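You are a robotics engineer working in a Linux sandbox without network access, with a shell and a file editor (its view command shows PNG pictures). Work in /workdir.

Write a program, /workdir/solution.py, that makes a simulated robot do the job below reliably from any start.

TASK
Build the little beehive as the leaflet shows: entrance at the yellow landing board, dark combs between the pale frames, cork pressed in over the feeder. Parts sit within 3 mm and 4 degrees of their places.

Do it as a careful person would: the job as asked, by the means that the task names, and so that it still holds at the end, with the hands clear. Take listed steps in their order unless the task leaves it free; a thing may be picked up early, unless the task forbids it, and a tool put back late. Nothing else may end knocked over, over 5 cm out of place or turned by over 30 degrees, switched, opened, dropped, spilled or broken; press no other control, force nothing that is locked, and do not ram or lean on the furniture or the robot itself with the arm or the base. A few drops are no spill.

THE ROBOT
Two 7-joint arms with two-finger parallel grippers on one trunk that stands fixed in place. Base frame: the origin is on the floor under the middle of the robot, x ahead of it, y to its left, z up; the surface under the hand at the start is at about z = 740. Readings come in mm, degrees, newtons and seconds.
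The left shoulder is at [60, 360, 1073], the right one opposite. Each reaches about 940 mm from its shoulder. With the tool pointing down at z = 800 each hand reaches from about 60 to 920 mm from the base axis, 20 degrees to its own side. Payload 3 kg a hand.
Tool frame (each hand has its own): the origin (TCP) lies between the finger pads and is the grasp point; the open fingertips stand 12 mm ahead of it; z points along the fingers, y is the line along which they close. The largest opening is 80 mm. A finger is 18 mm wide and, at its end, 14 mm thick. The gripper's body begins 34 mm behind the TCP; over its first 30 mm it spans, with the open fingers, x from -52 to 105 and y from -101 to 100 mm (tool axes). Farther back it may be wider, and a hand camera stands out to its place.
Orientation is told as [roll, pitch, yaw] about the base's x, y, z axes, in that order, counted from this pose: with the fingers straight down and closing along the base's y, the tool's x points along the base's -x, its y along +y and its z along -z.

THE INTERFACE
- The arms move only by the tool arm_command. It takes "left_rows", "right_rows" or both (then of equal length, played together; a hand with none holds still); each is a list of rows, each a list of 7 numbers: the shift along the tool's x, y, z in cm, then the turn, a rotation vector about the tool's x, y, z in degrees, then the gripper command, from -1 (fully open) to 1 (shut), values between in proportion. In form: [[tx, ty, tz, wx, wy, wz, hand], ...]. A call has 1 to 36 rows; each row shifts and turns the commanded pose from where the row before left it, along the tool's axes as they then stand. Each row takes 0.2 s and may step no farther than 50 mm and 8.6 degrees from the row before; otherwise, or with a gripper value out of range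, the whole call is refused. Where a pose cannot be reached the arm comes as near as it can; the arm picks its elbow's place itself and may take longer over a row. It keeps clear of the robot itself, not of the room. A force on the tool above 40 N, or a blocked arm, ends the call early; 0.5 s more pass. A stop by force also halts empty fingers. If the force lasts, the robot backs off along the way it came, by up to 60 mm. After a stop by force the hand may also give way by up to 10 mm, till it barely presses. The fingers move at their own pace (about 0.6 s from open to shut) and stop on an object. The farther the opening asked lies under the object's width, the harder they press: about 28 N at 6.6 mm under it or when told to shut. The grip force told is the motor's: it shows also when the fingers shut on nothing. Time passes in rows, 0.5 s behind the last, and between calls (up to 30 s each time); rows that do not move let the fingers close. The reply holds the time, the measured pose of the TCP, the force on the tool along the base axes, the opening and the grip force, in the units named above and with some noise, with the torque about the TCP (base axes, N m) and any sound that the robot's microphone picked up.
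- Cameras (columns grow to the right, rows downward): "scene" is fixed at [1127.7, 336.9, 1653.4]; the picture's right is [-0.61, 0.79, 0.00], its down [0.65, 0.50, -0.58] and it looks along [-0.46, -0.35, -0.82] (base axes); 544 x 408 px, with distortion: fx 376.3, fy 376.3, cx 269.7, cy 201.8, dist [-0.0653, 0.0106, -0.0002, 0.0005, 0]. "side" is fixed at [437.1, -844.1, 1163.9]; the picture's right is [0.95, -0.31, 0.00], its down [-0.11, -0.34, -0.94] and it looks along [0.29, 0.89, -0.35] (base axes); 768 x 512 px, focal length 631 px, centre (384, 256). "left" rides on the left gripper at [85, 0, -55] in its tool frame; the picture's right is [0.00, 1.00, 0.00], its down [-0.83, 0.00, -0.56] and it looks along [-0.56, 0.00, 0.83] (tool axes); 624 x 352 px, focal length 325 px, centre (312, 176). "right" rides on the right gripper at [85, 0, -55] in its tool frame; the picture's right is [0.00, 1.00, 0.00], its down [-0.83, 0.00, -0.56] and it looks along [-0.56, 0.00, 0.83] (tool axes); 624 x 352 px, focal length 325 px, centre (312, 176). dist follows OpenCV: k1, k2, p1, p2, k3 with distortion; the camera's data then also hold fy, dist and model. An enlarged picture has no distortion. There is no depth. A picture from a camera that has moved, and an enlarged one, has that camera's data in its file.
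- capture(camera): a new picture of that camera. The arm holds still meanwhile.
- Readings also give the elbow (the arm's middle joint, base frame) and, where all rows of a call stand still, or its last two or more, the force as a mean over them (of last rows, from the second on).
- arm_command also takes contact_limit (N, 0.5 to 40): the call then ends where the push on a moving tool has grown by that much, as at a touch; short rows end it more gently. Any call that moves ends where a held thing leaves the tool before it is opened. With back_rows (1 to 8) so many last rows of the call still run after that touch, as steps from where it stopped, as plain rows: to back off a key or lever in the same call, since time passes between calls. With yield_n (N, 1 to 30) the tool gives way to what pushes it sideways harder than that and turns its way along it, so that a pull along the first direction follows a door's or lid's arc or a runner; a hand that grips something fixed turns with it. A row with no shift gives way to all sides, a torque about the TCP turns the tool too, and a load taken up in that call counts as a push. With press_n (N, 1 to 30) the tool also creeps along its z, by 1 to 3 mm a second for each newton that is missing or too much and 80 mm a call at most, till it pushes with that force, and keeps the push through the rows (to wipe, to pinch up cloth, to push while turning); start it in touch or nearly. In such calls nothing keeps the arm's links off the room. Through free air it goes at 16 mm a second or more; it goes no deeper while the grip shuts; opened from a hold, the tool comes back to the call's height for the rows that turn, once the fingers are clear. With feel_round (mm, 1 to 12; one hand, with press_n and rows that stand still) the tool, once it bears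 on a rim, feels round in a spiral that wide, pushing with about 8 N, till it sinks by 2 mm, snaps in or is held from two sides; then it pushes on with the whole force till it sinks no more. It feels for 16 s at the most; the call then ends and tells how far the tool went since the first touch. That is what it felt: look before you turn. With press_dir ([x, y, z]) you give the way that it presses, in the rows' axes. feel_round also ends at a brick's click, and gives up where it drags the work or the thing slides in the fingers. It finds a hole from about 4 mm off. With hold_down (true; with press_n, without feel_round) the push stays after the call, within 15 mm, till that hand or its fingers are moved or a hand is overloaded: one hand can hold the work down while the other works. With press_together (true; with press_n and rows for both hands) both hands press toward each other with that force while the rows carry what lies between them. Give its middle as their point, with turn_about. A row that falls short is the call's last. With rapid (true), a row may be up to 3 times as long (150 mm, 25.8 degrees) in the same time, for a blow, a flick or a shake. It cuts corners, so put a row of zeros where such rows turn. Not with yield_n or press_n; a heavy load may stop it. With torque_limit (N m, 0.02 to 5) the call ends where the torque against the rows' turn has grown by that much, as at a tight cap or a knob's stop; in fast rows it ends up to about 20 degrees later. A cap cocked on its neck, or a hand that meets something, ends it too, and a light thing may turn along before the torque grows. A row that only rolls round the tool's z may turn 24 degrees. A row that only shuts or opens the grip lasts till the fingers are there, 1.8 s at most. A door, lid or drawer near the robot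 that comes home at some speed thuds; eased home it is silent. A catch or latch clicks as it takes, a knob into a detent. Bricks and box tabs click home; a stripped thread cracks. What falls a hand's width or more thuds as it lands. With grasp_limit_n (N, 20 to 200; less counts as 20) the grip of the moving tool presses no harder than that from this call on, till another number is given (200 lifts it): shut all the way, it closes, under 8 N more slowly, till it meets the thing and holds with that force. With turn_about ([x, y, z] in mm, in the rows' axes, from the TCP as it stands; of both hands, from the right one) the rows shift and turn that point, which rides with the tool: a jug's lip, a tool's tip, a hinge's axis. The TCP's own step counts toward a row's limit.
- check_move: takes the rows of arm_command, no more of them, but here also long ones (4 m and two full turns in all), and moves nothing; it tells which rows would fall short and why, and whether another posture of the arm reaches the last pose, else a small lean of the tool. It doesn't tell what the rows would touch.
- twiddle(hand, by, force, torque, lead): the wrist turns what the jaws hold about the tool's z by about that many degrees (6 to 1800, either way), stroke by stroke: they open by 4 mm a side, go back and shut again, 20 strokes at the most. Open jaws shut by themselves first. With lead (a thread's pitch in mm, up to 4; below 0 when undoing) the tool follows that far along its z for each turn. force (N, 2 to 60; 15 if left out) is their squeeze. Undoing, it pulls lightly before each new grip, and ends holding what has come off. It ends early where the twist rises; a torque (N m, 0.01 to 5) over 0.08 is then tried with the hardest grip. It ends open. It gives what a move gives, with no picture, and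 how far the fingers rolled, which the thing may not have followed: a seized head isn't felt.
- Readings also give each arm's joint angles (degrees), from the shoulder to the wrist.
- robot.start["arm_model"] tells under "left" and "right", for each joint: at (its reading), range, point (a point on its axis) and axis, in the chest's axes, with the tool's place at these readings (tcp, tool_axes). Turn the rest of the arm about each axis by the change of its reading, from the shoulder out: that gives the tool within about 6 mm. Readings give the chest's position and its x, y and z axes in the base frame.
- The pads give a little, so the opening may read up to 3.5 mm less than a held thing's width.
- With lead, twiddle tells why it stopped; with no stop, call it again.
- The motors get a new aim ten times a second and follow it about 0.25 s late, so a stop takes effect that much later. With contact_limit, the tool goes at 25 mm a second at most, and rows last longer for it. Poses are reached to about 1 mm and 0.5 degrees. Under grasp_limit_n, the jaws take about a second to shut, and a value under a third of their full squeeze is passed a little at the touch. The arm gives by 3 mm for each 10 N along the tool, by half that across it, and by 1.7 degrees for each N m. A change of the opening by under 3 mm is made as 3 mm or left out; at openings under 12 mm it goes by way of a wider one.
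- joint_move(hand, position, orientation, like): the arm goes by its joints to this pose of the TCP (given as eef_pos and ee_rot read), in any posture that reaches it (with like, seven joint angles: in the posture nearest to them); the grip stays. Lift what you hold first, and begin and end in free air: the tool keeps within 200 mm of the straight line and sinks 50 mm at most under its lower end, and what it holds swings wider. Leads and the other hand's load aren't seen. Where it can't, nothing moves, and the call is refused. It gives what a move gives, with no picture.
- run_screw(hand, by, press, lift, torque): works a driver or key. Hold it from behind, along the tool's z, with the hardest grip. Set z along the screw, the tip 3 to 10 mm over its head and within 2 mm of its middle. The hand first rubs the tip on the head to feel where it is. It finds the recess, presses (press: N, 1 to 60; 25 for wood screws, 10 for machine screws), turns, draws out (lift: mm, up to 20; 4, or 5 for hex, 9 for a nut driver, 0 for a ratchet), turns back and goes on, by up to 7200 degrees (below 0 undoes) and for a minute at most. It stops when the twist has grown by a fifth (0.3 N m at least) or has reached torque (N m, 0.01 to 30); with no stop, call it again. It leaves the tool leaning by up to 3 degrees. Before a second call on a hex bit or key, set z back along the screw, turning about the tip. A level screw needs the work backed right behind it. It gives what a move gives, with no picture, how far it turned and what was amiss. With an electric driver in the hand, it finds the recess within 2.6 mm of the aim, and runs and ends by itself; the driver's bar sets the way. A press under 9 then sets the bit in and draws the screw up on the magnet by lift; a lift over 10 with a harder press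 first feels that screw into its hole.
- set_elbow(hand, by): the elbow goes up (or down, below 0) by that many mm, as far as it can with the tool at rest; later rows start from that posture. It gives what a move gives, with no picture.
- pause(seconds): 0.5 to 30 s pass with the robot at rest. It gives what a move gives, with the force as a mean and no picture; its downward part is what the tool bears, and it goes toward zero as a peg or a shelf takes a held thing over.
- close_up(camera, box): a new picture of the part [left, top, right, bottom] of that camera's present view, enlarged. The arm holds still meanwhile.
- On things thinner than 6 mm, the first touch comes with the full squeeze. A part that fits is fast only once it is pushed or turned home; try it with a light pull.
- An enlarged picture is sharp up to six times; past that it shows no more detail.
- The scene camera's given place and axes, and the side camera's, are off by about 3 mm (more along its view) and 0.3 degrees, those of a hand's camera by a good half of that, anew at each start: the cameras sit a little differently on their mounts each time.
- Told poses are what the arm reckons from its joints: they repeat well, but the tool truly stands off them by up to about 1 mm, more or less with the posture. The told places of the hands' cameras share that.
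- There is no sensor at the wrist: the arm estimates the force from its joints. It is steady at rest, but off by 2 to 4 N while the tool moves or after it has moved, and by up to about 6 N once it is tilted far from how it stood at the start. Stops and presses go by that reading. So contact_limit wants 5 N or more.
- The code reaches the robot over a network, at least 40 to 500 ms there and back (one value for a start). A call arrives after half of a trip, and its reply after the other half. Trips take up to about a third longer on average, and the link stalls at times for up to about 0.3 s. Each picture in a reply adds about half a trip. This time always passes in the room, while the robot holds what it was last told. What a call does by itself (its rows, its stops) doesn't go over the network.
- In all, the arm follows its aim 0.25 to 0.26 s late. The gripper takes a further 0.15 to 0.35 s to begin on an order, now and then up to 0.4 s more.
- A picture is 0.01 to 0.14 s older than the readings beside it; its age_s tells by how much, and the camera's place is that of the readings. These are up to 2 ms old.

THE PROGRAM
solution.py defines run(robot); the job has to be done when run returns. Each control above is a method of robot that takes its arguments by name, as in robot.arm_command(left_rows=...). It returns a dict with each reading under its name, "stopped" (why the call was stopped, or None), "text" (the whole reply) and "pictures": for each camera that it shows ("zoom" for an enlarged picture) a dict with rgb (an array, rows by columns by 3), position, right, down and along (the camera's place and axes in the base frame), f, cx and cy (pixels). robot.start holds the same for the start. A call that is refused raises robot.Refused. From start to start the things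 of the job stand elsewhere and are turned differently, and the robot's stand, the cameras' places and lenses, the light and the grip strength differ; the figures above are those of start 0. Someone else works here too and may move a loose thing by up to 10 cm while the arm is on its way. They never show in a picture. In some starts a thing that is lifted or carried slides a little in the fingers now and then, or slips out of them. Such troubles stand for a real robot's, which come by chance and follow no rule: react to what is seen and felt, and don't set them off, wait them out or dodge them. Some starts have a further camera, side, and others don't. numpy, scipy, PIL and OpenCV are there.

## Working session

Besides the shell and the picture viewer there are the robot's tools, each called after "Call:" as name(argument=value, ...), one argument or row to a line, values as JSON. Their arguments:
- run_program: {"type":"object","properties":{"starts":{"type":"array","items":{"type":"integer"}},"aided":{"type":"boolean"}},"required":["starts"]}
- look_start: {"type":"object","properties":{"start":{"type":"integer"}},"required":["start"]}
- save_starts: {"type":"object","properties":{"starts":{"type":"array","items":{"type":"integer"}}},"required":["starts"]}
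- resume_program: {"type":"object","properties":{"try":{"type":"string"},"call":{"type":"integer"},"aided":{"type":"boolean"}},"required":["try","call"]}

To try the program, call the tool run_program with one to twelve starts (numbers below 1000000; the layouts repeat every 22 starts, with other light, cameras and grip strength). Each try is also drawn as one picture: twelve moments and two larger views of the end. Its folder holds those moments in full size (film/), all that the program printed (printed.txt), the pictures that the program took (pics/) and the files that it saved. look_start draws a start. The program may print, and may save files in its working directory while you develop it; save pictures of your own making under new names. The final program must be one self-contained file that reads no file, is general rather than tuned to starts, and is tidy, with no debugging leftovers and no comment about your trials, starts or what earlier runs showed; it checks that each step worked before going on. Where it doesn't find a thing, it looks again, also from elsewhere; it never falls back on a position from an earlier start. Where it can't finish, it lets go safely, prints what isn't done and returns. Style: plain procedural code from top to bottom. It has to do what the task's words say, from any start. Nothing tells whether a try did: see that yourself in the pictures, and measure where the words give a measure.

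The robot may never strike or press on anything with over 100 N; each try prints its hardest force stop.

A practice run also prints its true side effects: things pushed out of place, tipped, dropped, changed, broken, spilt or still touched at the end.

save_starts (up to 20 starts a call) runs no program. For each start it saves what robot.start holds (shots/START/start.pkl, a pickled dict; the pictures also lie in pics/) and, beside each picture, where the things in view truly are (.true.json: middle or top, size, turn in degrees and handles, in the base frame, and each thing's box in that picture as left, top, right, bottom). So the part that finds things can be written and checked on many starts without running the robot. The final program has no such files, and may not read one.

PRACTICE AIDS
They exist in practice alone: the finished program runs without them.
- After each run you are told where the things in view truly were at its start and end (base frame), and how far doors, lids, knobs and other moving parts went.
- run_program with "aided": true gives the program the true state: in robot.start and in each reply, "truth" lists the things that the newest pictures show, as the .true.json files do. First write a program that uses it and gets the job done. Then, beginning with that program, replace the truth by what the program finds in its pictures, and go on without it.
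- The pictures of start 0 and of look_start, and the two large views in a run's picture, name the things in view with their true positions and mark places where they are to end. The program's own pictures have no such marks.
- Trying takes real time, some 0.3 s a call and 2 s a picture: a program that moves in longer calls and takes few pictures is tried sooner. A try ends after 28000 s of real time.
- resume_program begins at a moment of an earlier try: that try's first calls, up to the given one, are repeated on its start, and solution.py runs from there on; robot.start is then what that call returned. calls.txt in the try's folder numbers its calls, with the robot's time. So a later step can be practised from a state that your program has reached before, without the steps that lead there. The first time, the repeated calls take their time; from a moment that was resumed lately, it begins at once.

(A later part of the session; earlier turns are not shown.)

```bash
cd /workdir && cat src/1_head.py src/2_shapes.py src/3_vision.py
```

```text
"""Builds the little beehive: walls, frames, inner cover, cork and roof, in the leaflet's order.

Parts are found by matching their edges and colours in the hand cameras' pictures. The hive
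floor is first drawn near enough for an upright hand to reach all of it.
Lengths are in mm and angles in degrees; poses are 4 x 4 matrices in the base frame.
"""
import cv2
import numpy as np
from numpy.linalg import inv, norm
from scipy.spatial.transform import Rotation

TABLE = 740.0
TABLE_X, TABLE_Y = (530.0, 1280.0), (-700.0, 700.0)


# ---------------------------------------------------------------- poses

def pose(place=(0, 0, 0), roll=0.0, pitch=0.0, yaw=0.0):
    T = np.eye(4)
    T[:3, :3] = Rotation.from_euler("xyz", [roll, pitch, yaw], degrees=True).as_matrix()
    T[:3, 3] = place
    return T


def shift(x=0.0, y=0.0, z=0.0):
    return pose((x, y, z))


def twist(step):
    """The pose(s) given by a shift and a rotation vector."""
    step = np.asarray(step, float)
    T = np.tile(np.eye(4), step.shape[:-1] + (1, 1))
    T[..., :3, :3] = Rotation.from_rotvec(step[..., 3:], degrees=True).as_matrix()
    T[..., :3, 3] = step[..., :3]
    return T


def untwist(T):
    return np.r_[T[:3, 3], Rotation.from_matrix(T[:3, :3]).as_rotvec(degrees=True)]


def apart(A, B):
    """The distance and the angle between two poses."""
    step = untwist(inv(A) @ B)
    return norm(step[:3]), norm(step[3:])


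def apply(T, points):
    return np.asarray(points, float) @ np.swapaxes(T[..., :3, :3], -1, -2) + (
        T[..., None, :3, 3] if T.ndim == 3 else T[:3, 3])


def heading(T):
    return np.degrees(np.arctan2(T[1, 0], T[0, 0]))


def wrap(angle, middle=0.0):
    return (angle - middle + 180) % 360 - 180 + middle


def grid(*axes):
    return np.stack(np.meshgrid(*axes, indexing="ij"), -1).reshape(-1, len(axes)).astype(float)


# ---------------------------------------------------------------- the parts' shapes

# Colours as log(red / green), log(blue / green), log(green), each channel raised by 20.
BLUE, YELLOW, GREEN = (-0.25, 0.10, 5.18), (0.18, -0.83, 5.25), (-0.24, -0.20, 4.93)
ORANGE, PALE, WHITE = (0.30, -0.44, 5.00), (0.13, -0.28, 5.33), (0.01, -0.04, 5.52)
TAN, CORK, BROWN = (0.13, -0.30, 5.12), (0.23, -0.36, 5.11), (0.36, -0.31, 4.54)
LEMON, SHADED_BLUE = (0.13, -0.70, 5.40), (-0.27, 0.10, 4.90)


def prism(outline, low, high, axis=2):
    """An outline drawn out along an axis: its edges (top, bottom, sides) and bounding planes."""
    rings = np.zeros((2, len(outline), 3))
    rings[:, :, [k for k in range(3) if k != axis]] = outline
    rings[:, :, axis] = [[low], [high]]
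    after = np.roll(rings, -1, axis=1)
    way = np.eye(3)[axis]
    normals = np.cross(after[0] - rings[0], way)
    normals /= norm(normals, axis=1, keepdims=True)
    normals *= np.sign(((rings[0] - rings[0].mean(0)) * normals).sum(1))[:, None]
    planes = np.r_[np.c_[normals, (normals * rings[0]).sum(1)], [[*way, high], [*-way, -low]]]
    return {"top": np.stack([rings[1], after[1]], 1), "bottom": np.stack([rings[0], after[0]], 1),
            "sides": np.stack([rings[0], rings[1]], 1), "planes": planes}


def box(x, y, z):
    return prism([(x[0], y[0]), (x[1], y[0]), (x[1], y[1]), (x[0], y[1])], min(z), max(z))


def both(half):
    return -half, half


def ring(radius, x=0.0, sides=20):
    angles = np.arange(sides) * 2 * np.pi / sides
    return np.c_[x + radius * np.cos(angles), radius * np.sin(angles)]


def all_edges(pieces):
    return [piece[kind] for piece in pieces for kind in ("top", "bottom", "sides")]


def spots(colour, xs, ys, zs):
    return [(point, colour) for point in grid(xs, ys, zs)]


def shape(edges, solids, coloured):
    """Points along the edges with their directions, the convex solids, and spots of known colour."""
    points, ways = [], []
    for a, b in np.concatenate(edges):
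        count = max(1, round(0.8 * norm(b - a) ** 0.72))
        points += [a + (b - a) * (k + 0.5) / count for k in range(count)]
        ways += [(b - a) / norm(b - a)] * count
    corners = np.concatenate(all_edges(solids)).reshape(-1, 3)
    return {"points": np.array(points), "ways": np.array(ways),
            "solids": [solid["planes"] for solid in solids],
            "bounds": np.array([corners.min(0), corners.max(0)]),
            "spots": np.array([spot for spot, _ in coloured]),
            "colours": np.array([colour for _, colour in coloured])}


def floor_shape():
    """Origin under the middle of the box, x away from the landing board."""
    solids = [box(both(107), both(77), (9.5, 19)), box((-145, -107), both(45), (10.5, 18.5))]
    edges = all_edges(solids)
    post = np.array([(0, 0), (24, 0), (24, 5.9), (18, 5.9), (18, 16.1), (24, 16.1),
                     (24, 24), (16.1, 24), (16.1, 18), (5.9, 18), (5.9, 24), (0, 24)])
    cores = np.array([[(0, 18), (0, 18)], [(0, 24), (0, 5.9)], [(0, 5.9), (0, 24)], [(16.1, 24), (16.1, 24)]])
    for sx, sy in grid((-1, 1), (-1, 1)):
        outline = prism(((107, 77) - post) * (sx, sy), 19, 125)
        edges += [outline["top"], outline["sides"]]
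        solids += [box(sx * (107 - x), sy * (77 - y), (0, 125)) for x, y in cores]
    return shape(edges, solids, spots(YELLOW, [-126], [0, -32, 32], [18.5])
                 + spots(ORANGE, [-98, 98], [-68, 68], [125]) + spots(ORANGE, [-70, 0, 70], [-50, 50], [19]))


def long_wall_shape():
    """Origin in the middle of the top edge, as for all walls and frames; the rail is on the +y side."""
    solids = [box(both(88.5), both(4.5), (-105, 0)), box(both(81.6), (4.5, 11.5), (-31, -19))]
    for k in range(6):
        a, b = max(-81.6, (k - 3) * 32 + 8.7), min(81.6, (k - 2) * 32 - 8.7)
        solids.append(prism([(a, -19), (b, -19), (b, -12), (b - 3, -9), (a + 3, -9), (a, -12)], 4.5, 11.5, 1))
    return shape(all_edges(solids), solids, spots(BLUE, [0, -82, -55, -28, 28, 55, 82], [0], [0])
                 + spots(TAN, [-48, -16, 16, 48], [8.5], [-9]) + spots(SHADED_BLUE, [-64, -22, 22, 64], [-4.5], [-22]))


def short_wall_shape(colour):
    solids = [box(both(58.5), both(4.5), (-105, 0))]
    return shape(all_edges(solids), solids, spots(colour, [0, -53, -35, -18, 18, 35, 53], [0], [0]))


def frame_shape(label):
    solids = [box(both(60.5), both(8), (-10, 0)), box((44, 50), both(7.8), (-89, -10)),
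              box((-50, -44), both(7.8), (-89, -10))]
    edges = all_edges(solids) + [box(both(20), both(6), (-1, 0))["top"]]
    return shape(edges, solids + [box(both(50), both(2), (-89, -10))],
                 spots(label, [0, -14, -7, 7, 14], [0], [0]) + spots(PALE, [-54, -40, -27, 27, 40, 54], [0], [0]))


def feeder_shape():
    solids = [box((20, 60.5), both(8), (-10, 0)), box((-60.5, -20), both(8), (-10, 0)),
              box(both(49.5), both(12), (-89, -10)),
              box(both(24), (8, 11.6), (-10, 0)), box(both(24), (-11.6, -8), (-10, 0))]
    return shape(all_edges(solids), solids, spots(WHITE, [40, 54, 27, -27, -40, -54], [0], [0]))


def cover_shape():
    """Origin under the middle, x toward the hole."""
    plate, plug = box(both(107), both(77), (6, 12)), box(both(82), both(60), (0, 6))
    neck, knob, crown = prism(ring(9), 12, 21), prism(ring(13), 21, 32), prism(ring(11), 32, 34)
    edges = all_edges([plate]) + [knob["top"], knob["bottom"], prism(ring(9.5, 64), 0, 12)["top"]]
    return shape(edges, [plate, plug, neck, knob, crown], spots(BROWN, [0], [0], [34])
                 + spots(PALE, [-98, -35, 35, 98], [-68, 68], [12]) + spots(PALE, [-64], [0, -4, 4], [12]))


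def cork_shape():
    head, shaft = prism(ring(15), 12.3, 24), prism(ring(9), 0, 12.3)
    return shape([head["top"], head["bottom"], shaft["bottom"]], [head, shaft],
                 spots(CORK, [0, -8, 8], [0, -8, 8], [25]))


def roof_shape():
    """Origin under the middle, level with the skirt's lower edge, x along the ridge."""
    solids = [box(both(123.5), both(8), (63, 81)),
              prism([(-86.2, 0), (86.2, 0), (86.2, 35.5), (0, 61), (-86.2, 35.5)], -116.4, 116.4, 0)]
    solids += [prism([(0, 64.8), (s * 95, 36.9), (s * 95, 33), (0, 61)], -124, 124, 0) for s in (-1, 1)]
    return shape(all_edges(solids), solids, spots(ORANGE, [0, -112, 112], [0], [81])
                 + spots(GREEN, [-112, 0, 112], [-84, 84], [40]))


def stand_shape(width, length):
    solids = [box(both(width / 2), both(length / 2), (0, 27))]
    return shape(all_edges(solids), solids, [])


SHAPES = {"floor": floor_shape(), "long wall": long_wall_shape(), "entrance wall": short_wall_shape(YELLOW),
          "vent wall": short_wall_shape(BLUE), "feeder": feeder_shape(), "comb": frame_shape(BROWN),
          "pale frame": frame_shape(LEMON), "cover": cover_shape(), "cork": cork_shape(), "roof": roof_shape(),
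          "wall stand": stand_shape(110, 200), "frame stand": stand_shape(80, 244)}

# How high over the table each part's origin is while the part waits (walls and frames in their stands).
WAITING = {"floor": 0, "cover": 0, "cork": 0, "roof": 0, "long wall": 115, "entrance wall": 115,
           "vent wall": 115, "feeder": 99, "comb": 99, "pale frame": 99}


def kind(name):
    return name.rstrip("12 ")


def shape_of(name):
    return SHAPES[kind(name)]


def hidden(points, eye, solids):
    """Which of the points lie in or behind one of the solids, seen from the eye."""
    covered = np.zeros(len(points), bool)
    for planes in solids:
        out_point = points @ planes[:, :3].T - planes[:, 3] + 0.15
        out_eye = planes[:, :3] @ eye - planes[:, 3] + 0.15
        cut = out_point / np.where(out_point == out_eye, 1e-9, out_point - out_eye)
        enter = np.where(out_point > 0, np.where(out_eye > 0, 2, cut), 0).max(1)
        leave = np.where((out_point <= 0) & (out_eye > 0), cut, 1).min(1)
        covered |= enter < leave
    return covered


def hand_solids(opening):
    """Fingers, gripper and wrist, in the tool's axes."""
    half = opening / 2 + 0.5
    fingers = [box(both(x), (s * half, s * (half + y)), z) for s in (-1, 1)
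               for x, y, z in ((10, 14.5, (-9, 13)), (12, 28, (-36, -9)))]
    return [solid["planes"] for solid in fingers + [box(both(32), both(103), (-115, -34)), box(both(48), both(48), (-340, -115))]]


CAMERA_SOLIDS = [box((68, 106), both(18), (-88, -50))["planes"], box((30, 80), both(8), (-112, -66))["planes"]]


# ---------------------------------------------------------------- seeing

places = {}   # part -> its pose, as last seen
hands = {}    # side -> what is known of that hand

ON_TABLE = np.array([20, 20, 0.15, 0.03, 0.03, 10])    # how far a fit may move a part, in the part's axes
IN_STAND = np.array([20, 20, 0.3, 0.5, 0.1, 10])
LOOSE = np.array([20, 20, 8, 4, 4, 10])
MOUNT_DOUBT = np.array([2, 2, 4, 0.25, 0.25, 0.25])


def view_of(picture, side):
    """A hand camera's picture, made ready for matching."""
    told = np.eye(4)
    axes = np.c_[picture["right"], picture["down"], picture["along"]]
    told[:3, :3], told[:3, 3] = Rotation.from_matrix(axes).as_matrix(), picture["position"]
    image = np.log(cv2.GaussianBlur(picture["rgb"].astype(np.float32), (0, 0), 0.7) + 20)
    dx, dy = (cv2.Sobel(image, -1, *order, scale=1 / 8) for order in ((1, 0), (0, 1)))
    slopes = np.array([norm(dx * np.cos(a) + dy * np.sin(a), axis=2) for a in np.arange(8) * np.pi / 8])
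    lines = np.clip((slopes - np.roll(slopes, 4, 0) - 0.008) / 0.04, 0, 1).astype(np.float32)
    blockers = [(hand["tool"], hand_solids(hand["opening"]) + CAMERA_SOLIDS * (other != side))
                for other, hand in hands.items()]
    return {"side": side, "told": told, "f": picture["f"], "centre": np.array([picture["cx"], picture["cy"]]) - 0.5,
            "image": image, "lines": np.array([cv2.GaussianBlur(line, (0, 0), 1.3) for line in lines]),
            "colours": np.dstack([image[..., 0] - image[..., 1], image[..., 2] - image[..., 1], image[..., 1]]),
            "blockers": blockers}


def camera(view):
    return view["told"] @ twist(hands[view["side"]]["mount"])


def pixels(view, points):
    """Where points given in the camera's axes show."""
    return view["centre"] + view["f"] * points[..., :2] / np.maximum(points[..., 2:], 1)


def nearest_pixels(view, at):
    """Rows and columns at these picture positions, and whether they lie in the picture."""
    rows, columns = view["image"].shape[:2]
    inside = (at[..., 0] > 3) & (at[..., 0] < columns - 4) & (at[..., 1] > 3) & (at[..., 1] < rows - 4)
    at = np.where(inside[..., None], at + 0.5, 0).astype(int)
    return at[..., 1], at[..., 0], inside


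def in_sight(view, name, T, points):
    """Which of a part's points the camera sees, with the part at T."""
    eye = camera(view)
    seen = nearest_pixels(view, pixels(view, apply(inv(eye) @ T, points)))[2]
    blockers = [(T, shape_of(name)["solids"]), *view["blockers"]]
    blockers += [(place, shape_of(other)["solids"]) for other, place in places.items() if other != name]
    for place, solids in blockers:
        back = inv(place)
        seen[seen] = ~hidden(apply(back @ T, points[seen]), (back @ eye)[:3, 3], solids)
    return seen


def colour_match(view, points, colours):
    rows, columns, inside = nearest_pixels(view, pixels(view, points))
    misfit = (((view["colours"][rows, columns] - colours) / (0.055, 0.06, 0.22)) ** 2).sum(-1)
    return np.where(inside, 1 / (1 + (misfit / 4) ** 2), 0.3)


def edge_match(view, poses, points, ways):
    """For each pose, how well edges run through the points in the given ways."""
    poses = inv(camera(view)) @ poses
    at = pixels(view, apply(poses, points))
    along = pixels(view, apply(poses, points + ways)) - at
    across = np.round(np.arctan2(along[..., 0], -along[..., 1]) * 8 / np.pi).astype(int) % 8
    rows, columns, inside = nearest_pixels(view, at)
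    return np.where(inside, view["lines"][across, rows, columns], 0.2).mean(-1)


def best_match(name, views, T, poses):
    """Of the poses near T, the one whose edges agree best with the pictures."""
    model, scores = shape_of(name), np.zeros(len(poses))
    for view in views:
        seen = np.flatnonzero(in_sight(view, name, T, model["points"]))
        some = seen[::max(1, len(seen) // 100)]
        if len(some):
            scores += len(seen) * edge_match(view, poses, model["points"][some], model["ways"][some])
    return poses[scores.argmax()]


def find_edges(view, name, T, reach):
    """For a part's edge points in sight: the nearest edge in the picture, within about reach pixels."""
    model = shape_of(name)
    seen = in_sight(view, name, T, model["points"])
    points, to_camera = model["points"][seen], inv(camera(view)) @ T
    if len(points) == 0:
        return points, np.zeros((0, 2)), np.zeros((0, 2)), np.zeros(0)
    at = pixels(view, apply(to_camera, points))
    along = pixels(view, apply(to_camera, points + model["ways"][seen])) - at
    along /= norm(along, axis=1, keepdims=True) + 1e-9
    across = along[:, ::-1] * (1, -1)
    steps = np.arange(-int(reach) - 3, int(reach) + 4)
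    profile = 0
    for k in range(-2, 3):
        line = ((at + k * along)[:, None] + steps[:, None] * across[:, None]).astype(np.float32)
        profile += cv2.remap(view["image"], line, None, cv2.INTER_LINEAR, borderMode=cv2.BORDER_REPLICATE) / 5
    slope = norm(profile[:, 2:] - profile[:, :-2], axis=2)
    before, here, after = slope[:, :-2], slope[:, 1:-1], slope[:, 2:]
    merit = ((here >= before) & (here > after)) * np.minimum(here, 0.3) * np.exp(-(steps[2:-2] / reach) ** 2)
    best = np.arange(len(points)), merit.argmax(1)
    offset = steps[2:-2][best[1]] + (0.5 * (before - after) / np.minimum(before - 2 * here + after, -1e-6))[best]
    found = merit[best] > 0
    weight = np.clip((here[best] - 0.03) / 0.1, 0, 1) * found
    return points, at + (offset * found)[:, None] * across, across, weight


def fit(name, T, views, doubt, reaches=(7, 5, 3.5, 2.5, 2, 1.5, 1.5), calibrate=False):
    """Lays a part's edges on those of the pictures, from T on. Gives its pose and the share of edges matched.

    With calibrate, the place of the camera on its hand is fitted along with it.
    """
    hand = hands[views[0]["side"]]
    free = 12 if calibrate else 6
    moved = np.zeros(6)
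    stiffness = 1 / np.r_[doubt, MOUNT_DOUBT][:free] ** 2

    def misses(step):
        part, eye = T @ twist(moved + step[:6]), twist(step[6:])
        return np.concatenate([((pixels(view, apply(inv(camera(view) @ eye) @ part, points)) - at) * across).sum(1)
                               for view, (points, at, across, _) in zip(views, matches)])

    for reach in reaches:
        matches = [find_edges(view, name, T @ twist(moved), reach) for view in views]
        weights = np.concatenate([match[3] for match in matches])
        if len(weights) < 12:
            return T, 0.0
        step = np.zeros(12)
        miss = misses(step)
        slopes = np.stack([(misses(1e-3 * unit) - miss) / 1e-3 for unit in np.eye(12)[:free]], 1)
        for _ in range(6):
            trust = weights / (1 + ((miss + slopes @ step[:free]) * 3 / reach) ** 2) ** 2 / 2
            step[:free] = np.linalg.solve(slopes.T @ (trust[:, None] * slopes) + np.diag(stiffness),
                                          -slopes.T @ (trust * miss) - stiffness * np.r_[moved, hand["mount"]][:free])
        moved += step[:6]
        hand["mount"] = hand["mount"] + step[6:]
    return T @ twist(moved), float(np.mean((weights > 0.1) & (abs(misses(np.zeros(12))) < 1.0)))


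def track(name, T, views, doubt, others):
    """Fits a part that is likely at T, but may be at one of the other poses."""
    here = fit(name, T, views, doubt, (3, 2.5, 2, 1.5))
    there = fit(name, best_match(name, views, T, others), views, doubt, (4, 3, 2.5, 2, 1.5))
    return there if there[1] > here[1] + 0.04 else here


def colour_share(name, T, view):
    """How well the part's spots in sight have their colours."""
    model = shape_of(name)
    seen = in_sight(view, name, T, model["spots"])
    if not seen.any():
        return 0.5
    return colour_match(view, apply(inv(camera(view)) @ T, model["spots"][seen]), model["colours"][seen]).mean()


def taken(name, T):
    """Whether another part is known to be where this one would be."""
    middle = apply(T, shape_of(name)["bounds"].mean(0))
    return any((planes[:, :3] @ apply(inv(place), middle) - planes[:, 3]).max() < 4
               for other, place in places.items() if other != name for planes in shape_of(other)["solids"])


def search(name, view, rest, doubt, near=None):
    """Looks all over a picture for a part that rests as in the pose rest, but anywhere and turned anyhow."""
    model = shape_of(name)
    overhead = apply(inv(rest), (0, 0, 5000))
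    on_top = ~np.any([hidden(model["spots"], eye, model["solids"])
                      for eye in apply(inv(rest), grid(both(600), both(600), [5000]))], axis=0)
    marks, colours = apply(rest, model["spots"][on_top]), model["colours"][on_top]
    outline = np.flatnonzero(~hidden(model["points"], overhead, model["solids"]))
    outline = outline[apply(rest, model["points"][outline])[:, 2] > marks[:, 2].min() - 3]
    outline = outline[::max(1, len(outline) // 120)]
    to_camera = inv(camera(view))

    anchors = grid(np.arange(TABLE_X[0], 1000, 2.5), np.arange(*TABLE_Y, 2.5), [marks[0, 2]])
    if near is not None:
        anchors = anchors[norm(anchors[:, :2] - near[:2, 3], axis=1) < 280]
    anchors = anchors[colour_match(view, apply(to_camera, anchors), colours[0]) > 0.4]
    anchors = anchors[::max(1, round(len(anchors) / 5000))]
    if len(anchors) == 0:
        return None, 0.0
    span = norm(marks[:, :2] - marks[0, :2], axis=1).max()
    poses, scores = [], []
    for yaw in np.arange(0, 360, 360 / round(span * 1.3)):
        turn = pose(yaw=yaw)
        origins = anchors - apply(turn, marks[0])
        score = colour_match(view, apply(to_camera, origins[:, None] + apply(turn, marks)), colours).mean(1)
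        best = np.argsort(-score)[:600]
        poses.append(twist(np.c_[origins[best], np.zeros((len(best), 3))]) @ turn @ rest)
        scores.append(score[best])
    poses, scores = np.concatenate(poses), np.concatenate(scores)
    best = np.argsort(-scores)[:12000]
    poses = poses[best]
    scores = scores[best] * edge_match(view, poses, model["points"][outline], model["ways"][outline])

    found, merit, fits = None, 0.0, 0
    while fits < 5 and scores.max() > 0.1:
        guess = poses[scores.argmax()]
        like = norm(poses[:, :3, 3] - guess[:3, 3], axis=1) < 8
        if span > 30:
            like &= (poses[:, :3, :3] * guess[:3, :3]).sum((1, 2)) > 2.9
        scores[like] = 0
        if not taken(name, guess):
            fits += 1
            T, share = fit(name, guess, [view], doubt)
            share *= colour_share(name, T, view) ** 0.7
            if share > merit and not taken(name, T):
                found, merit = T, share
    return found, merit
```

```bash
cd /workdir && cat src/4_motion.py src/9_dev.py
```

```text
# ---------------------------------------------------------------- moving

class Setback(Exception):
    """A step did not work out."""


DOWN = np.diag([-1.0, 1.0, -1.0, 1.0])      # the tool with its fingers straight down
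SIGN = {"left": 1, "right": -1}
OTHER = {"left": "right", "right": "left"}
CLEAR_Z = TABLE + 240                       # at this height the tool, and what it carries, passes over everything
LONGEST = 716.0                             # the arm from shoulder to wrist, stretched as far as is sound


def shoulder(side):
    return np.array([60.0, 360.0 * SIGN[side], 1073.0])


def stretch(side, T):
    """How far the wrist is from the shoulder with the tool at T."""
    way = apply(T, (0, 0, -207)) - shoulder(side)
    along = way @ T[:3, 2]
    return np.hypot(along, norm(way - along * T[:3, 2]) - 88)


def drawn_in(side, T, limit=LONGEST - 4):
    """T, drawn toward the shoulder as far as is needed to reach it."""
    way = (shoulder(side) - T[:3, 3]) * (1, 1, 0)
    for back in range(0, 400, 2):
        nearer = shift(*way / norm(way) * back) @ T
        if stretch(side, nearer) <= limit:
            break
    return nearer


def bearing(side, T):
    way = T[:3, 3] - shoulder(side)
    return np.degrees(np.arctan2(way[1], way[0]))


def wrist_turn(side, T):
    """How far the last joint stands from the middle of its range, about, with the tool at T."""
    return wrap(heading(T @ DOWN) - bearing(side, T) + 45 * SIGN[side])


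def note(reply):
    """Takes over the readings of a reply."""
    for side, hand in hands.items():
        if side + "_eef_pos" in reply:
            hand["tool"] = pose(reply[side + "_eef_pos"], *reply[side + "_ee_rot"]) @ DOWN
            hand["opening"] = reply[side + "_gripper_width"]
            hand["force"] = np.array(reply[side + "_contact_force"])
            if hand["holds"]:
                places[hand["holds"]] = hand["tool"] @ hand["held"]
    return reply


def follow(robot, side, path, **options):
    """Runs the tool through the poses, one a row. Tells whether it went through without a stop."""
    hand = hands[side]
    for first in range(0, len(path), 36):
        rows = []
        for T in path[first:first + 36]:
            step = untwist(inv(hand["aim"]) @ T)
            rows.append([*map(float, step[:3] / 10), *map(float, step[3:]), hand["grip"]])
            hand["aim"] = T
        reply = note(robot.arm_command(**{side + "_rows": rows}, **options))
        distance, angle = apart(hand["aim"], hand["tool"])
        trace("follow", side, reply, len(rows))
        short = reply["stopped"] or angle > 2.5 or (distance > 6 and norm(hand["force"]) < 8)
        if short:
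            hand["aim"] = hand["tool"]
        if hand["holds"] and hand["opening"] < hand["width"] - 5:
            name, hand["holds"] = hand["holds"], None
            raise Setback(f"the {name} slipped out of the fingers")
        if short:
            return False
    return True


def line(A, B, step=40.0, turn=7.5):
    """Poses from A to B, at most step and turn apart, with a gentle start and end."""
    distance, angle = apart(A, B)
    count = max(distance / step, angle / turn, 1e-6)
    shares = np.ones(int(np.ceil(count)))
    if count > 1.5 and step > 12:
        shares = np.r_[0.3, 0.7, shares[1:], 0.7, 0.3]
    spin = untwist(inv(A) @ B)[3:]
    return [shift(*(B - A)[:3, 3] * s) @ A @ twist(np.r_[0, 0, 0, spin * s]) for s in np.cumsum(shares) / shares.sum()]


def move(robot, side, *stops, step=40.0, rest=1, **options):
    """Moves in straight lines through the stops and rests at the last. Tells whether it got there."""
    path = [hands[side]["aim"]]
    for T in stops:
        path += line(path[-1], T, step)
    return follow(robot, side, path[1:] + path[-1:] * rest, **options)


def raised(T, height):
    return shift(z=max(0.0, height - T[2, 3])) @ T


def swing(side, A, B):
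    """Poses from A to B that turn the hand the way round that the wrist allows."""
    turn = wrist_turn(side, B) + bearing(side, B) - wrist_turn(side, A) - bearing(side, A)
    unturned = B.copy()
    unturned[:3, :3] = pose(yaw=-turn)[:3, :3] @ B[:3, :3]
    distance, lean = apart(A, unturned)
    count = int(np.ceil(max(distance / 42, (abs(turn) + lean) / 8, 1e-6)))
    shares = np.r_[0.3, 0.7, np.ones(count - 1), 0.7, 0.3] if count > 1 else np.ones(1)
    spin, path = untwist(inv(A) @ unturned)[3:], []
    for s in np.cumsum(shares) / shares.sum():
        T = pose(yaw=turn * s) @ A @ twist(np.r_[0, 0, 0, spin * s])
        T[:3, 3] = A[:3, 3] + (B - A)[:3, 3] * s
        path.append(T)
    return path


def travel(robot, side, goal, height=CLEAR_Z):
    """Goes up, over and down to the goal."""
    hand = hands[side]
    start = hand["aim"]
    if norm((goal - start)[:2, 3]) < 12 and apart(start, goal)[1] < 5:
        path = line(start, goal)
    else:
        up, over = drawn_in(side, raised(start, height), LONGEST), drawn_in(side, raised(goal, height), LONGEST)
        path = line(start, up) + swing(side, up, over) + line(over, goal)
    if not follow(robot, side, path + [goal]):
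        raise Setback(f"the {side} arm did not get where it was sent")
    hand["aim"] = hand["aim"] @ twist(0.3 * untwist(inv(hand["aim"]) @ hand["tool"]))


def stand_back(robot, side):
    travel(robot, side, pose((470, 520 * SIGN[side], 1130)) @ DOWN)


def set_opening(robot, side, width):
    hands[side]["grip"] = float(1 - width / 40)
    return follow(robot, side, [hands[side]["aim"]])


def look(robot, side):
    return view_of(note(robot.capture(camera=side))["pictures"][side], side)


def viewpoint(side, target, distance, yaw, slant=25.0):
    """The tool pose from which the camera has the target in full view, slant degrees from straight down."""
    T = pose(target, pitch=25 - slant, yaw=yaw) @ DOWN
    return drawn_in(side, T @ shift(-85 + 0.42 * distance, 0, 55 - 0.91 * distance), LONGEST - 15)


def gap(points, ignore=()):
    """For each point, how far it is at least from the table's parts."""
    least = np.full(points.shape[:-1], 1000.0)
    for name, place in places.items():
        if name not in ignore:
            local = apply(inv(place), points.reshape(-1, 3))
            for planes in shape_of(name)["solids"]:
                least = np.minimum(least, (local @ planes[:, :3].T - planes[:, 3]).max(1).reshape(least.shape))
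    return least


def hand_points(opening):
    """Points on the fingers and on the gripper's body, in the tool's axes."""
    half = opening / 2
    return np.r_[grid(both(9), [-half - 14, -half, half, half + 14], [12, 0, -10]),
                 grid(both(11), both(half + 24), [-22]),
                 grid(np.linspace(-52, 105, 12), np.linspace(-101, 101, 15), [-34, -64, -100]),
                 grid(np.linspace(-70, 70, 7), np.linspace(-70, 70, 7), [-140, -190])]




CALLS = [0]


def trace(tag, *args):
    def show(a):
        if isinstance(a, np.ndarray) and a.shape == (4, 4):
            return str(np.r_[a[:3, 3], Rotation.from_matrix(a[:3, :3]).as_euler("xyz", degrees=True)].round(2))
        if isinstance(a, (np.ndarray, list)):
            return str(np.round(a, 2))
        return f"{a:.2f}" if isinstance(a, float) else str(a)
    np.set_printoptions(suppress=True, linewidth=200)
    if tag == "follow":
        side, reply, n = args
        h = hands[side]
        sound = [l for l in reply["text"].split("\n") if any(k in l for k in ("sound", "heard", "thud", "click", "microphone"))]
        print(f"  #{CALLS[0]} t{reply['time']} {side[0]} n{n}", show(h["tool"] @ DOWN), "err", untwist(inv(h["aim"]) @ h["tool"]).round(1),
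              "F", h["force"], "w", h["opening"], (reply["stopped"] or "")[:110], *sound)
    else:
        print(f"#{CALLS[0]}", tag, *map(show, args))


class Counted:
    def __init__(self, robot):
        self.robot = robot

    def __getattr__(self, name):
        a = getattr(self.robot, name)
        if name in ("start", "Refused"):
            return a

        def call(**kw):
            r = a(**kw)
            CALLS[0] += 1
            if "truth" in r and name == "capture":
                t = r["truth"]
                t = t["things"] if isinstance(t, dict) else t
                for side, h in hands.items():
                    if h["holds"]:
                        c = middle(h["holds"])
                        o = min(t, key=lambda o: norm(np.array(o["centre"]) - c), default=None)
                        if o:
                            print("   truth", h["holds"], (np.array(o["centre"]) - c).round(1), o["name"], o["yaw"], o["tilt"])
            return r
        return call


_run = run


def run(robot):
    _run(Counted(robot))
```

```bash
cd /workdir && cat src/5_steps.py
```

```text
# ---------------------------------------------------------------- finding the parts

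LONG_WALLS = ["long wall 1", "long wall 2"]
WALLS = LONG_WALLS + ["entrance wall", "vent wall"]
FRAMES = ["feeder", "comb 1", "comb 2", "pale frame 1", "pale frame 2"]
SURE = 0.5      # share of matched edges at which a part counts as seen


def doubt_of(name):
    return IN_STAND if WAITING[kind(name)] else ON_TABLE


def middle(name):
    return apply(places[name], shape_of(name)["bounds"].mean(0))


def find(name, view, near=None):
    """Searches a picture for a waiting part and notes its place."""
    T, merit = search(name, view, shift(z=TABLE + WAITING[kind(name)]), doubt_of(name), near)
    trace("find", name, T, merit)
    if merit > SURE:
        places[name] = T
    return merit > SURE


def survey(robot, side, names):
    """Looks over the hand's side of the table, from one place after another, till it has found the parts."""
    for name in names:
        places.pop(name, None)
    for x, y, yaw in ((740, 170, 0), (720, 330, 0), (740, 0, -20), (700, 400, -80), (700, 100, -100), (700, 550, 0),
                      (820, 250, -40), (640, 200, 60)):
        travel(robot, side, viewpoint(side, (x, y * SIGN[side], TABLE + 70), 470, yaw * SIGN[side]))
        view = look(robot, side)
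        if all([name in places or find(name, view) for name in names]):
            return
    raise Setback("not found: " + ", ".join(name for name in names if name not in places))


def note_stand(stand, names):
    """The stand lies under the row of parts that it holds."""
    centre = np.mean([places[name][:2, 3] for name in names], axis=0)
    places[stand] = pose((*centre, TABLE), yaw=heading(places[names[0]]))


def confirm(name, views, doubt):
    """Fits a part near its noted place. Tells whether it is there."""
    T, share = fit(name, places[name], views, doubt)
    colour = colour_share(name, T, views[-1])
    trace("confirm", name, T, share, colour, places[name])
    if share > SURE and colour > 0.45:
        places[name] = T
    return share > SURE and colour > 0.45


def level(name):
    """Sets a part's noted pose upright, at its waiting height."""
    places[name] = pose((*places[name][:2, 3], TABLE + WAITING[kind(name)]), yaw=heading(places[name]))


def calibrate(robot, side, name, yaws):
    """Finds how the camera sits on the hand, from views of one part from several sides."""
    for _ in range(3):
        views = []
        for k, yaw in enumerate(yaws):
            travel(robot, side, viewpoint(side, middle(name), (300, 350)[k % 2], yaw * SIGN[side], (22, 36)[k % 2]))
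            views.append(look(robot, side))
        if not confirm(name, views[-1:], ON_TABLE) and not find(name, views[-1]):
            survey(robot, side, [name])
            continue
        before = hands[side]["mount"]
        level(name)
        T, _ = fit(name, places[name], views, ON_TABLE, (10, 8, 6, 4, 3, 2, 2, 1.5), calibrate=True)
        shares = [fit(name, T, [view], ON_TABLE / 1000, (1.5,))[1] for view in views]
        trace("calibrate", side, name, T, hands[side]["mount"], shares)
        if min(shares) > SURE:
            places[name] = T
            return
        hands[side]["mount"] = before
    raise Setback(f"no steady view of the {name}")


# ---------------------------------------------------------------- taking a part

# Where the tool holds each kind of part (y, z in the part's axes), and how wide the part is there.
HOLDS = {"long wall": (3.5, -20, 16), "entrance wall": (0, -18, 9), "vent wall": (0, -18, 9), "feeder": (0, 3, 23),
         "comb": (0, 3, 16), "pale frame": (0, 3, 16), "cover": (0, 24.5, 26), "cork": (0, 26, 30), "roof": (0, 78, 16)}
ROUND = ("cover", "cork")
IN_HAND = np.array([10, 0.5, 10, 0.15, 8, 0.5])


def grasps(name):
    """The ways to hold a part: tool poses in its axes."""
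    y, z, _ = HOLDS[kind(name)]
    return [pose((0, y, z), yaw=yaw) @ DOWN for yaw in range(0, 360, 30 if name == "cork" else 90 if name in ROUND else 180)]


def choose_grasp(side, name, goals):
    """The grasp, and the goal among those given, that suit the wrist best."""
    options = []
    for grasp in grasps(name):
        T = places[name] @ grasp
        room = gap(apply(T, hand_points(HOLDS[kind(name)][2] + 16)), [name]).min()
        for goal in goals:
            turns = abs(wrist_turn(side, T)), abs(wrist_turn(side, goal @ grasp))
            options.append((max(turns) + 0.2 * min(turns) + 30 * max(0, 6 - room), grasp, goal))
    return min(options, key=lambda option: option[0])[1:]


def see_again(robot, side, name):
    """Checks that a waiting part is where it was; if not, finds it anew. Tells whether it was there."""
    view = look(robot, side)
    was = places[name]
    level(name)
    if confirm(name, [view], doubt_of(name)):
        return apart(was, places[name])[0] < 8
    if not find(name, view, was):
        survey(robot, side, [name])
    return False


def take(robot, side, name, goals):
    """Picks a part up, so that it can go to one of the goals, and gives that goal."""
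    hand, width = hands[side], HOLDS[kind(name)][2]
    hand["grip"] = 1 - (width + 16) / 40
    for _ in range(5):
        grasp, goal = choose_grasp(side, name, goals)
        travel(robot, side, drawn_in(side, raised(places[name] @ grasp, CLEAR_Z)))
        if not see_again(robot, side, name):
            continue
        above = drawn_in(side, shift(z=50) @ places[name] @ grasp, LONGEST + 2)
        if not move(robot, side, above):
            raise Setback(f"the {name} is out of reach")
        if not confirm(name, [look(robot, side)], doubt_of(name)):
            continue
        T = places[name] @ grasp
        T = pose(T[:3, 3], yaw=heading(T @ DOWN)) @ DOWN
        if move(robot, side, shift(z=35) @ T, T, step=8, contact_limit=12):
            break
        move(robot, side, above)
    else:
        raise Setback(f"no way to the {name}")
    if not set_opening(robot, side, 0) or abs(hand["opening"] - width) > 4:
        set_opening(robot, side, width + 16)
        move(robot, side, above)
        raise Setback(f"the fingers missed the {name}")
    hand.update(holds=name, width=hand["opening"], held=inv(grasp))
    if not move(robot, side, shift(z=28) @ T, step=8, rest=0):
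        raise Setback(f"the {name} is stuck")
    travel(robot, side, drawn_in(side, raised(T, CLEAR_Z)))
    return goal


def let_go(robot, side, wider=12):
    hand = hands[side]
    hand["holds"] = None
    set_opening(robot, side, hand["opening"] + wider)
    move(robot, side, shift(z=30) @ hand["aim"], step=10, rest=0)


def carry(side, T):
    """The tool pose that brings the held part to T."""
    return T @ inv(hands[side]["held"])


def set_aside(robot, side, name):
    """Puts a part down on a free spot of the table."""
    model = shape_of(name)
    reach = model["bounds"][1]
    inside = grid(np.linspace(-reach[0], reach[0], 15), np.linspace(-reach[1], reach[1], 11), [8])
    options = []
    for x, y, yaw in grid(np.arange(580, 800, 20), np.arange(200, 680, 20) * SIGN[side], [0, 90, 180, 270]):
        T = pose((x, y, TABLE), yaw=yaw)
        points = apply(T, inside)
        room = min(gap(points, [name]).min(), (points[:, 0] - TABLE_X[0]).min() + 20,
                   (TABLE_Y[1] - abs(points[:, 1])).min() + 20)
        options.append((min(room, 70) - 0.02 * abs(x - 650) - 0.05 * abs(wrap(yaw - heading(places[name]))), T))
    goal = take(robot, side, name, [max(options, key=lambda option: option[0])[1]])
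    travel(robot, side, carry(side, shift(z=25) @ goal))
    move(robot, side, carry(side, shift(z=-1) @ goal), step=3, contact_limit=6)
    let_go(robot, side)
    level(name)


# ---------------------------------------------------------------- step 1: the floor

def plan_drag(ignore):
    """The floor's poses on a clear way to a place where both hands reach all of it, and the least gap on that way."""
    start = np.r_[places["floor"][:2, 3], heading(places["floor"])]
    outline = shape_of("floor")["points"]
    outline = outline[outline[:, 2] < 20][::3] * (1, 1, 0) + (0, 0, 15)
    square = 90 * np.sign(start[2])
    shares = np.linspace(0, 1, 13)[1:, None]
    options = []
    for end in grid([645, 665, 685], np.arange(-30, 61, 10), square + np.array([-10, 0, 10])):
        for bend in (1, 0.4, 2.5):
            way = start + (end - start) * shares ** np.array([1, bend, bend])
            poses = twist(np.c_[way[:, :2], np.full(12, TABLE), np.zeros((12, 2)), way[:, 2]])
            room = gap(apply(poses, outline), ["floor", *ignore]).min(1)
            merit = (4 * min(room.min(), 12) + min(room[-1], 35) - 0.15 * abs(end[0] - 665) - 0.15 * abs(end[1] - 10)
                     - 0.3 * abs(end[2] - square + 10) - (bend != 1))
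            options.append((merit, poses, room.min()))
    return max(options, key=lambda option: option[0])[1:]


def draw_floor_near(robot):
    """Takes the floor by a post and slides it toward the robot."""
    side, hand = "left", hands["left"]
    hand["grip"] = 1 - 50 / 40
    for _ in range(5):
        floor = places["floor"]
        options = []
        for x, y, yaw, lean in grid(both(95), both(65), both(90), [0, 10, 20, 30, 40]):
            grasp = pose((x, y, 112), pitch=-lean, yaw=yaw) @ DOWN
            T = floor @ grasp
            options.append((lean + max(0, stretch(side, T @ shift(z=-70)) - 690) * 3 + abs(wrist_turn(side, T)) * 0.2
                            + 0.05 * norm(T[:3, 3] - shoulder(side)), grasp))
        grasp = min(options, key=lambda option: option[0])[1]
        travel(robot, side, drawn_in(side, floor @ grasp @ shift(z=-140)))
        if not see_again(robot, side, "floor"):
            continue
        move(robot, side, places["floor"] @ grasp @ shift(z=-50))
        if not confirm("floor", [look(robot, side)], ON_TABLE):
            continue
        level("floor")
        if move(robot, side, places["floor"] @ grasp, step=8, contact_limit=12):
            break
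    else:
        raise Setback("no way to the floor")
    set_opening(robot, side, 0)
    if abs(hand["opening"] - 24) < 4:
        hand.update(holds="floor", width=hand["opening"], held=inv(grasp))
        move(robot, side, *(plan_drag([])[0] @ grasp), step=9)
    hand["holds"] = None
    set_opening(robot, side, 50)
    move(robot, side, hand["aim"] @ shift(z=-50), step=15)
    level("floor")


def prepare_floor(robot):
    calibrate(robot, "left", "cover", (-140, -60, 30))
    attempt(robot, set_aside, "left", "cover")
    if plan_drag([])[1] < 6 and plan_drag(["cork"])[1] > plan_drag([])[1]:
        attempt(robot, set_aside, "left", "cork")
    draw_floor_near(robot)
    calibrate(robot, "left", "floor", (60, 0, -70, -140))


# ---------------------------------------------------------------- watching the hive

HIVE = np.array([10, 10, 0.7, 0.1, 0.1, 5])
built = {}      # part -> its pose in the floor's axes


def move_hive(T):
    places["floor"] = T
    for name, seat in built.items():
        places[name] = T @ seat


def in_hive(name):
    return inv(places["floor"]) @ places[name]


def watch(robot, side):
    """Sends a hand to where its camera sees the hive and what hangs over it."""
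    hands[side]["grip"] = -1.0
    travel(robot, side, viewpoint(side, apply(places["floor"], (0, 0, 95)), 440, -50 * SIGN[side], 48))


def see_hive(view):
    """Measures where the hive stands."""
    level("floor")
    move_hive(places["floor"])
    nudges = grid(np.arange(-15, 16, 1.5), np.arange(-15, 16, 1.5), [0], [0], [0], np.arange(-6, 7, 1))
    T, share = track("floor", places["floor"], [view], HIVE, places["floor"] @ twist(nudges))
    trace("hive", view["side"], T, share)
    if share > SURE:
        move_hive(T)
    return share > SURE


def see_from_both(robot, side):
    """Pictures of both hands, the watching one's shifted so that the hive stands where the working one sees it."""
    other, own = look(robot, OTHER[side]), look(robot, side)
    if not see_hive(other):
        raise Setback("the hive is not to be seen")
    as_watched = places["floor"]
    if not see_hive(own):
        move_hive(as_watched)
    other["told"] = places["floor"] @ inv(as_watched) @ other["told"]
    return [own, other]


def see_held(side, views, doubt=IN_HAND):
    """Measures how the part sits in the fingers, where it may have slid or swung."""
    hand = hands[side]
    name, tool = hand["holds"], hand["tool"]
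    slides = grid(np.arange(-12, 13, 2), [0], np.arange(-6, 19, 2), [0], np.arange(-24, 25, 2), [0])
    T, share = track(name, places[name], views, doubt, tool @ twist(slides) @ hand["held"])
    trace("held", name, inv(tool) @ T, share, "each", [fit(name, T, [v], ON_TABLE / 1000, (1.5,))[1] for v in views])
    if share > 0.4:
        hand["held"], places[name] = inv(tool) @ T, T
    return share > 0.4


def hover(robot, side, seat, height, doubt=IN_HAND):
    """Brings the held part over its seat, and measures both the hive and how the part sits in the fingers."""
    for up in (height + 25, height):
        travel(robot, side, carry(side, places["floor"] @ shift(z=up) @ seat), CLEAR_Z + 20 if up > height else TABLE)
        if not see_held(side, see_from_both(robot, side), doubt):
            raise Setback("no clear view over the hive")


def check_seat(robot, side, name, seat):
    travel(robot, side, raised(hands[side]["aim"], CLEAR_Z + 30))
    built[name] = seat
    move_hive(places["floor"])
    views = see_from_both(robot, side)
    T, share = fit(name, places[name], views, LOOSE)
    trace("seat", name, untwist(inv(places["floor"] @ seat) @ T), share)


def settle(robot, side, T, tip):
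    """Brings the held part to T, closely at its point tip."""
    hand = hands[side]
    move(robot, side, carry(side, T), step=12, rest=2)
    for _ in range(3):
        miss = apply(T, tip) - apply(places[hand["holds"]], tip)
        if norm(miss) < 0.6:
            break
        move(robot, side, shift(*0.8 * miss) @ hand["aim"], rest=2)


# ---------------------------------------------------------------- steps 2 to 7: walls and frames

def ease_in(robot, side, mouth, corner, stages, **options):
    """Works the held part into its opening by way of one lower corner.

    With the part at mouth, that corner is level with the rim. A stage gives the corner's offsets toward its
    own end, toward its own face and upward, and the part's tilts toward that end and that face.
    """
    end, face = np.sign(corner[:2])

    def at(along, across, up, tip, lean):
        return mouth @ pose(corner + (end * along, face * across, up), -face * lean, end * tip) @ shift(*-corner)

    settle(robot, side, at(*stages[0]), corner)
    error = shift(*(hands[side]["aim"] - carry(side, at(*stages[0])))[:3, 3] * 0.5)
    path = []
    for a, b in zip(np.array(stages[:-1], float), np.array(stages[1:], float)):
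        count = int(np.ceil(abs((b - a) / (1, 1, 1.2, 0.6, 3)).max()))
        path += [error @ carry(side, at(*a + (b - a) * (k + 1) / count)) for k in range(count)]
        path += path[-1:]
    return follow(robot, side, path, **options)


def toward_shoulder(side, T):
    """The sign of a part's face that looks toward the shoulder."""
    return np.sign(T[:3, 1] @ (shoulder(side) - T[:3, 3]))


def fit_wall(robot, name, seats):
    side = "left"
    goal = take(robot, side, name, [places["floor"] @ seat for seat in seats])
    seat = inv(places["floor"]) @ goal
    hover(robot, side, seat, 120)
    mouth = places["floor"] @ shift(z=105) @ seat
    corner = np.array([shape_of(name)["bounds"][1, 0], 4.5 * toward_shoulder(side, mouth), -105])
    tip = np.degrees(3 / corner[0])
    ok = ease_in(robot, side, mouth, corner,
                 [(-1.5, -2, 4, tip, 25), (-1.5, -2, -2, tip, 25), (1.2, -2, -2, tip, 25), (1.2, -2, -2, 0, 25),
                  (1.2, 0.6, -2, 0, 25), (1, 1, -3, 0, 10), (0.7, 0.8, -6, 0, 0), (0.4, 0.4, -14, 0, 0)],
                 contact_limit=10)
    see_held(side, see_from_both(robot, side))
    trace("entered", ok, untwist(inv(seat) @ in_hive(name)))
    move(robot, side, shift(z=-91) @ hands[side]["aim"], step=5, contact_limit=10)
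    trace("down", untwist(inv(seat) @ in_hive(name)))
    let_go(robot, side)
    check_seat(robot, side, name, seat)


def fit_frame(robot, name, x):
    side = "right"
    goal = take(robot, side, name, [places["floor"] @ pose((x, 0, 116), yaw=yaw) for yaw in both(90)])
    seat = inv(places["floor"]) @ goal
    hover(robot, side, seat, 112)
    mouth = places["floor"] @ shift(z=19) @ seat
    inward = -np.sign(seat[0, 3] * seat[0, 1]) * (name == "feeder")
    corner = np.array([60.5, 1e-3 * (inward or 1), -10])
    ok = move(robot, side, carry(side, shift(z=10) @ mouth), step=5, contact_limit=8)
    see_held(side, see_from_both(robot, side))
    mouth = places["floor"] @ shift(z=19) @ seat
    across = 1.2 * abs(inward)
    ok = ok and ease_in(robot, side, mouth, corner,
                 [(-1.5, across, 4, 2.5, 0), (-1.5, across, -2.5, 2.5, 0), (0.8, across, -2.5, 2.5, 0),
                  (0.8, across, -3.5, 0, 0), (0.2, across, -9, 0, 0)], contact_limit=8)
    see_held(side, see_from_both(robot, side))
    trace("entered", ok, untwist(inv(seat) @ in_hive(name)))
    let_go(robot, side, 4.5)
    check_seat(robot, side, name, seat)


# ---------------------------------------------------------------- steps 8 to 10: cover, cork and roof

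def lower_onto(robot, side, name, seats, height):
    goal = take(robot, side, name, [places["floor"] @ seat for seat in seats])
    seat = inv(places["floor"]) @ goal
    hover(robot, side, seat, height + 10, np.array([3, 3, 3, 3, 3, 3]))
    settle(robot, side, places["floor"] @ shift(z=height + 3) @ seat, np.zeros(3))
    move(robot, side, shift(z=-height - 4) @ hands[side]["aim"], step=1.5, contact_limit=7)
    trace("down", untwist(inv(seat) @ in_hive(name)))
    let_go(robot, side)
    check_seat(robot, side, name, seat)


def fit_cork(robot):
    side, name = "left", "cork"
    take(robot, side, name, [places["floor"] @ pose((64, 0, 119), yaw=yaw) for yaw in range(0, 360, 30)])
    yaw = -45
    T = pose(apply(places["floor"], (64, 0, 119 + 26 + 70)), yaw=yaw) @ DOWN
    travel(robot, side, T)
    for up in (70, 25):
        views = see_from_both(robot, side)
        see_held(side, views, np.array([3, 3, 3, 3, 3, .01]))
        confirm("cover", views, HIVE)
        hole = apply(places["cover"], (64, 0, 12))
        move(robot, side, shift(*hole + (0, 0, up / 3) - places[name][:3, 3]) @ hands[side]["aim"], rest=2)
    settle(robot, side, shift(*hole + (0, 0, 2) - places[name][:3, 3]) @ places[name], np.zeros(3))
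    move(robot, side, shift(z=-14) @ hands[side]["aim"], step=1, contact_limit=8)
    trace("cork", places[name][:3, 3] - hole, hands[side]["force"])
    let_go(robot, side)
    set_opening(robot, side, 0)
    T = pose(hole + (0, 0, 14.5 + 12), yaw=yaw) @ DOWN
    move(robot, side, shift(z=6) @ T, step=10)
    for depth in (3, 6, 9, 11):
        move(robot, side, shift(z=-depth) @ T, step=1, rest=3)
        trace("press", hands[side]["tool"][:3, 3] - hole, hands[side]["force"])
    move(robot, side, shift(z=30) @ T, step=10)
    set_opening(robot, side, 60)
    travel(robot, side, viewpoint(side, hole, 200, -45, 55))
    view = look(robot, side)
    confirm("cover", [view], HIVE)
    places[name] = shift(*hole + (0, 0, -10.5))
    confirm(name, [view], np.array([3, 3, 5, 1, 1, .01]))
    trace("seat", name, untwist(inv(places["cover"]) @ places[name]))
    built[name] = pose((64, 0, 119))


def attempt(robot, step, *arguments):
    """Does a step, and begins it anew after a setback."""
    for left in (3, 2, 1, 0):
        try:
            return step(robot, *arguments)
        except Setback as setback:
            print(f"Setback: {setback}")
            if not left or any(hand["holds"] for hand in hands.values()) or "slipped" not in str(setback):
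                raise


def run(robot):
    for side in SIGN:
        hands[side] = {"mount": np.zeros(6), "grip": -1.0, "holds": None}
    note(robot.start)
    for hand in hands.values():
        hand["aim"] = hand["tool"]
    stand_back(robot, "left")
    survey(robot, "right", ["roof"] + FRAMES)
    note_stand("frame stand", FRAMES)
    stand_back(robot, "right")
    survey(robot, "left", ["cover", "floor"] + WALLS + ["cork"])
    note_stand("wall stand", WALLS)
    prepare_floor(robot)
    stand_back(robot, "left")
    calibrate(robot, "right", "floor", (-140, -70, 60, 0))
    watch(robot, "right")
    walls = sorted(LONG_WALLS, key=lambda name: places[name][0, 3])
    seats = sorted([pose((0, -66, 125)), pose((0, 66, 125), yaw=180)], key=lambda seat: (places["floor"] @ seat)[0, 3])
    for name, seat in zip(walls, seats):
        attempt(robot, fit_wall, name, [seat])
    attempt(robot, fit_wall, "entrance wall", [pose((-96, 0, 125), yaw=yaw) for yaw in both(90)])
    attempt(robot, fit_wall, "vent wall", [pose((96, 0, 125), yaw=yaw) for yaw in both(90)])
    watch(robot, "left")
    for name, x in zip(FRAMES, (64, 0, -32, 32, -64)):
        attempt(robot, fit_frame, name, x)
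    watch(robot, "right")
    attempt(robot, lower_onto, "left", "cover", [pose((0, 0, 119))], 6)
    attempt(robot, fit_cork)
    watch(robot, "left")
    attempt(robot, lower_onto, "right", "roof", [pose((0, 0, 113), yaw=yaw) for yaw in (0, 180)], 18)
    stand_back(robot, "right")
    stand_back(robot, "left")
```

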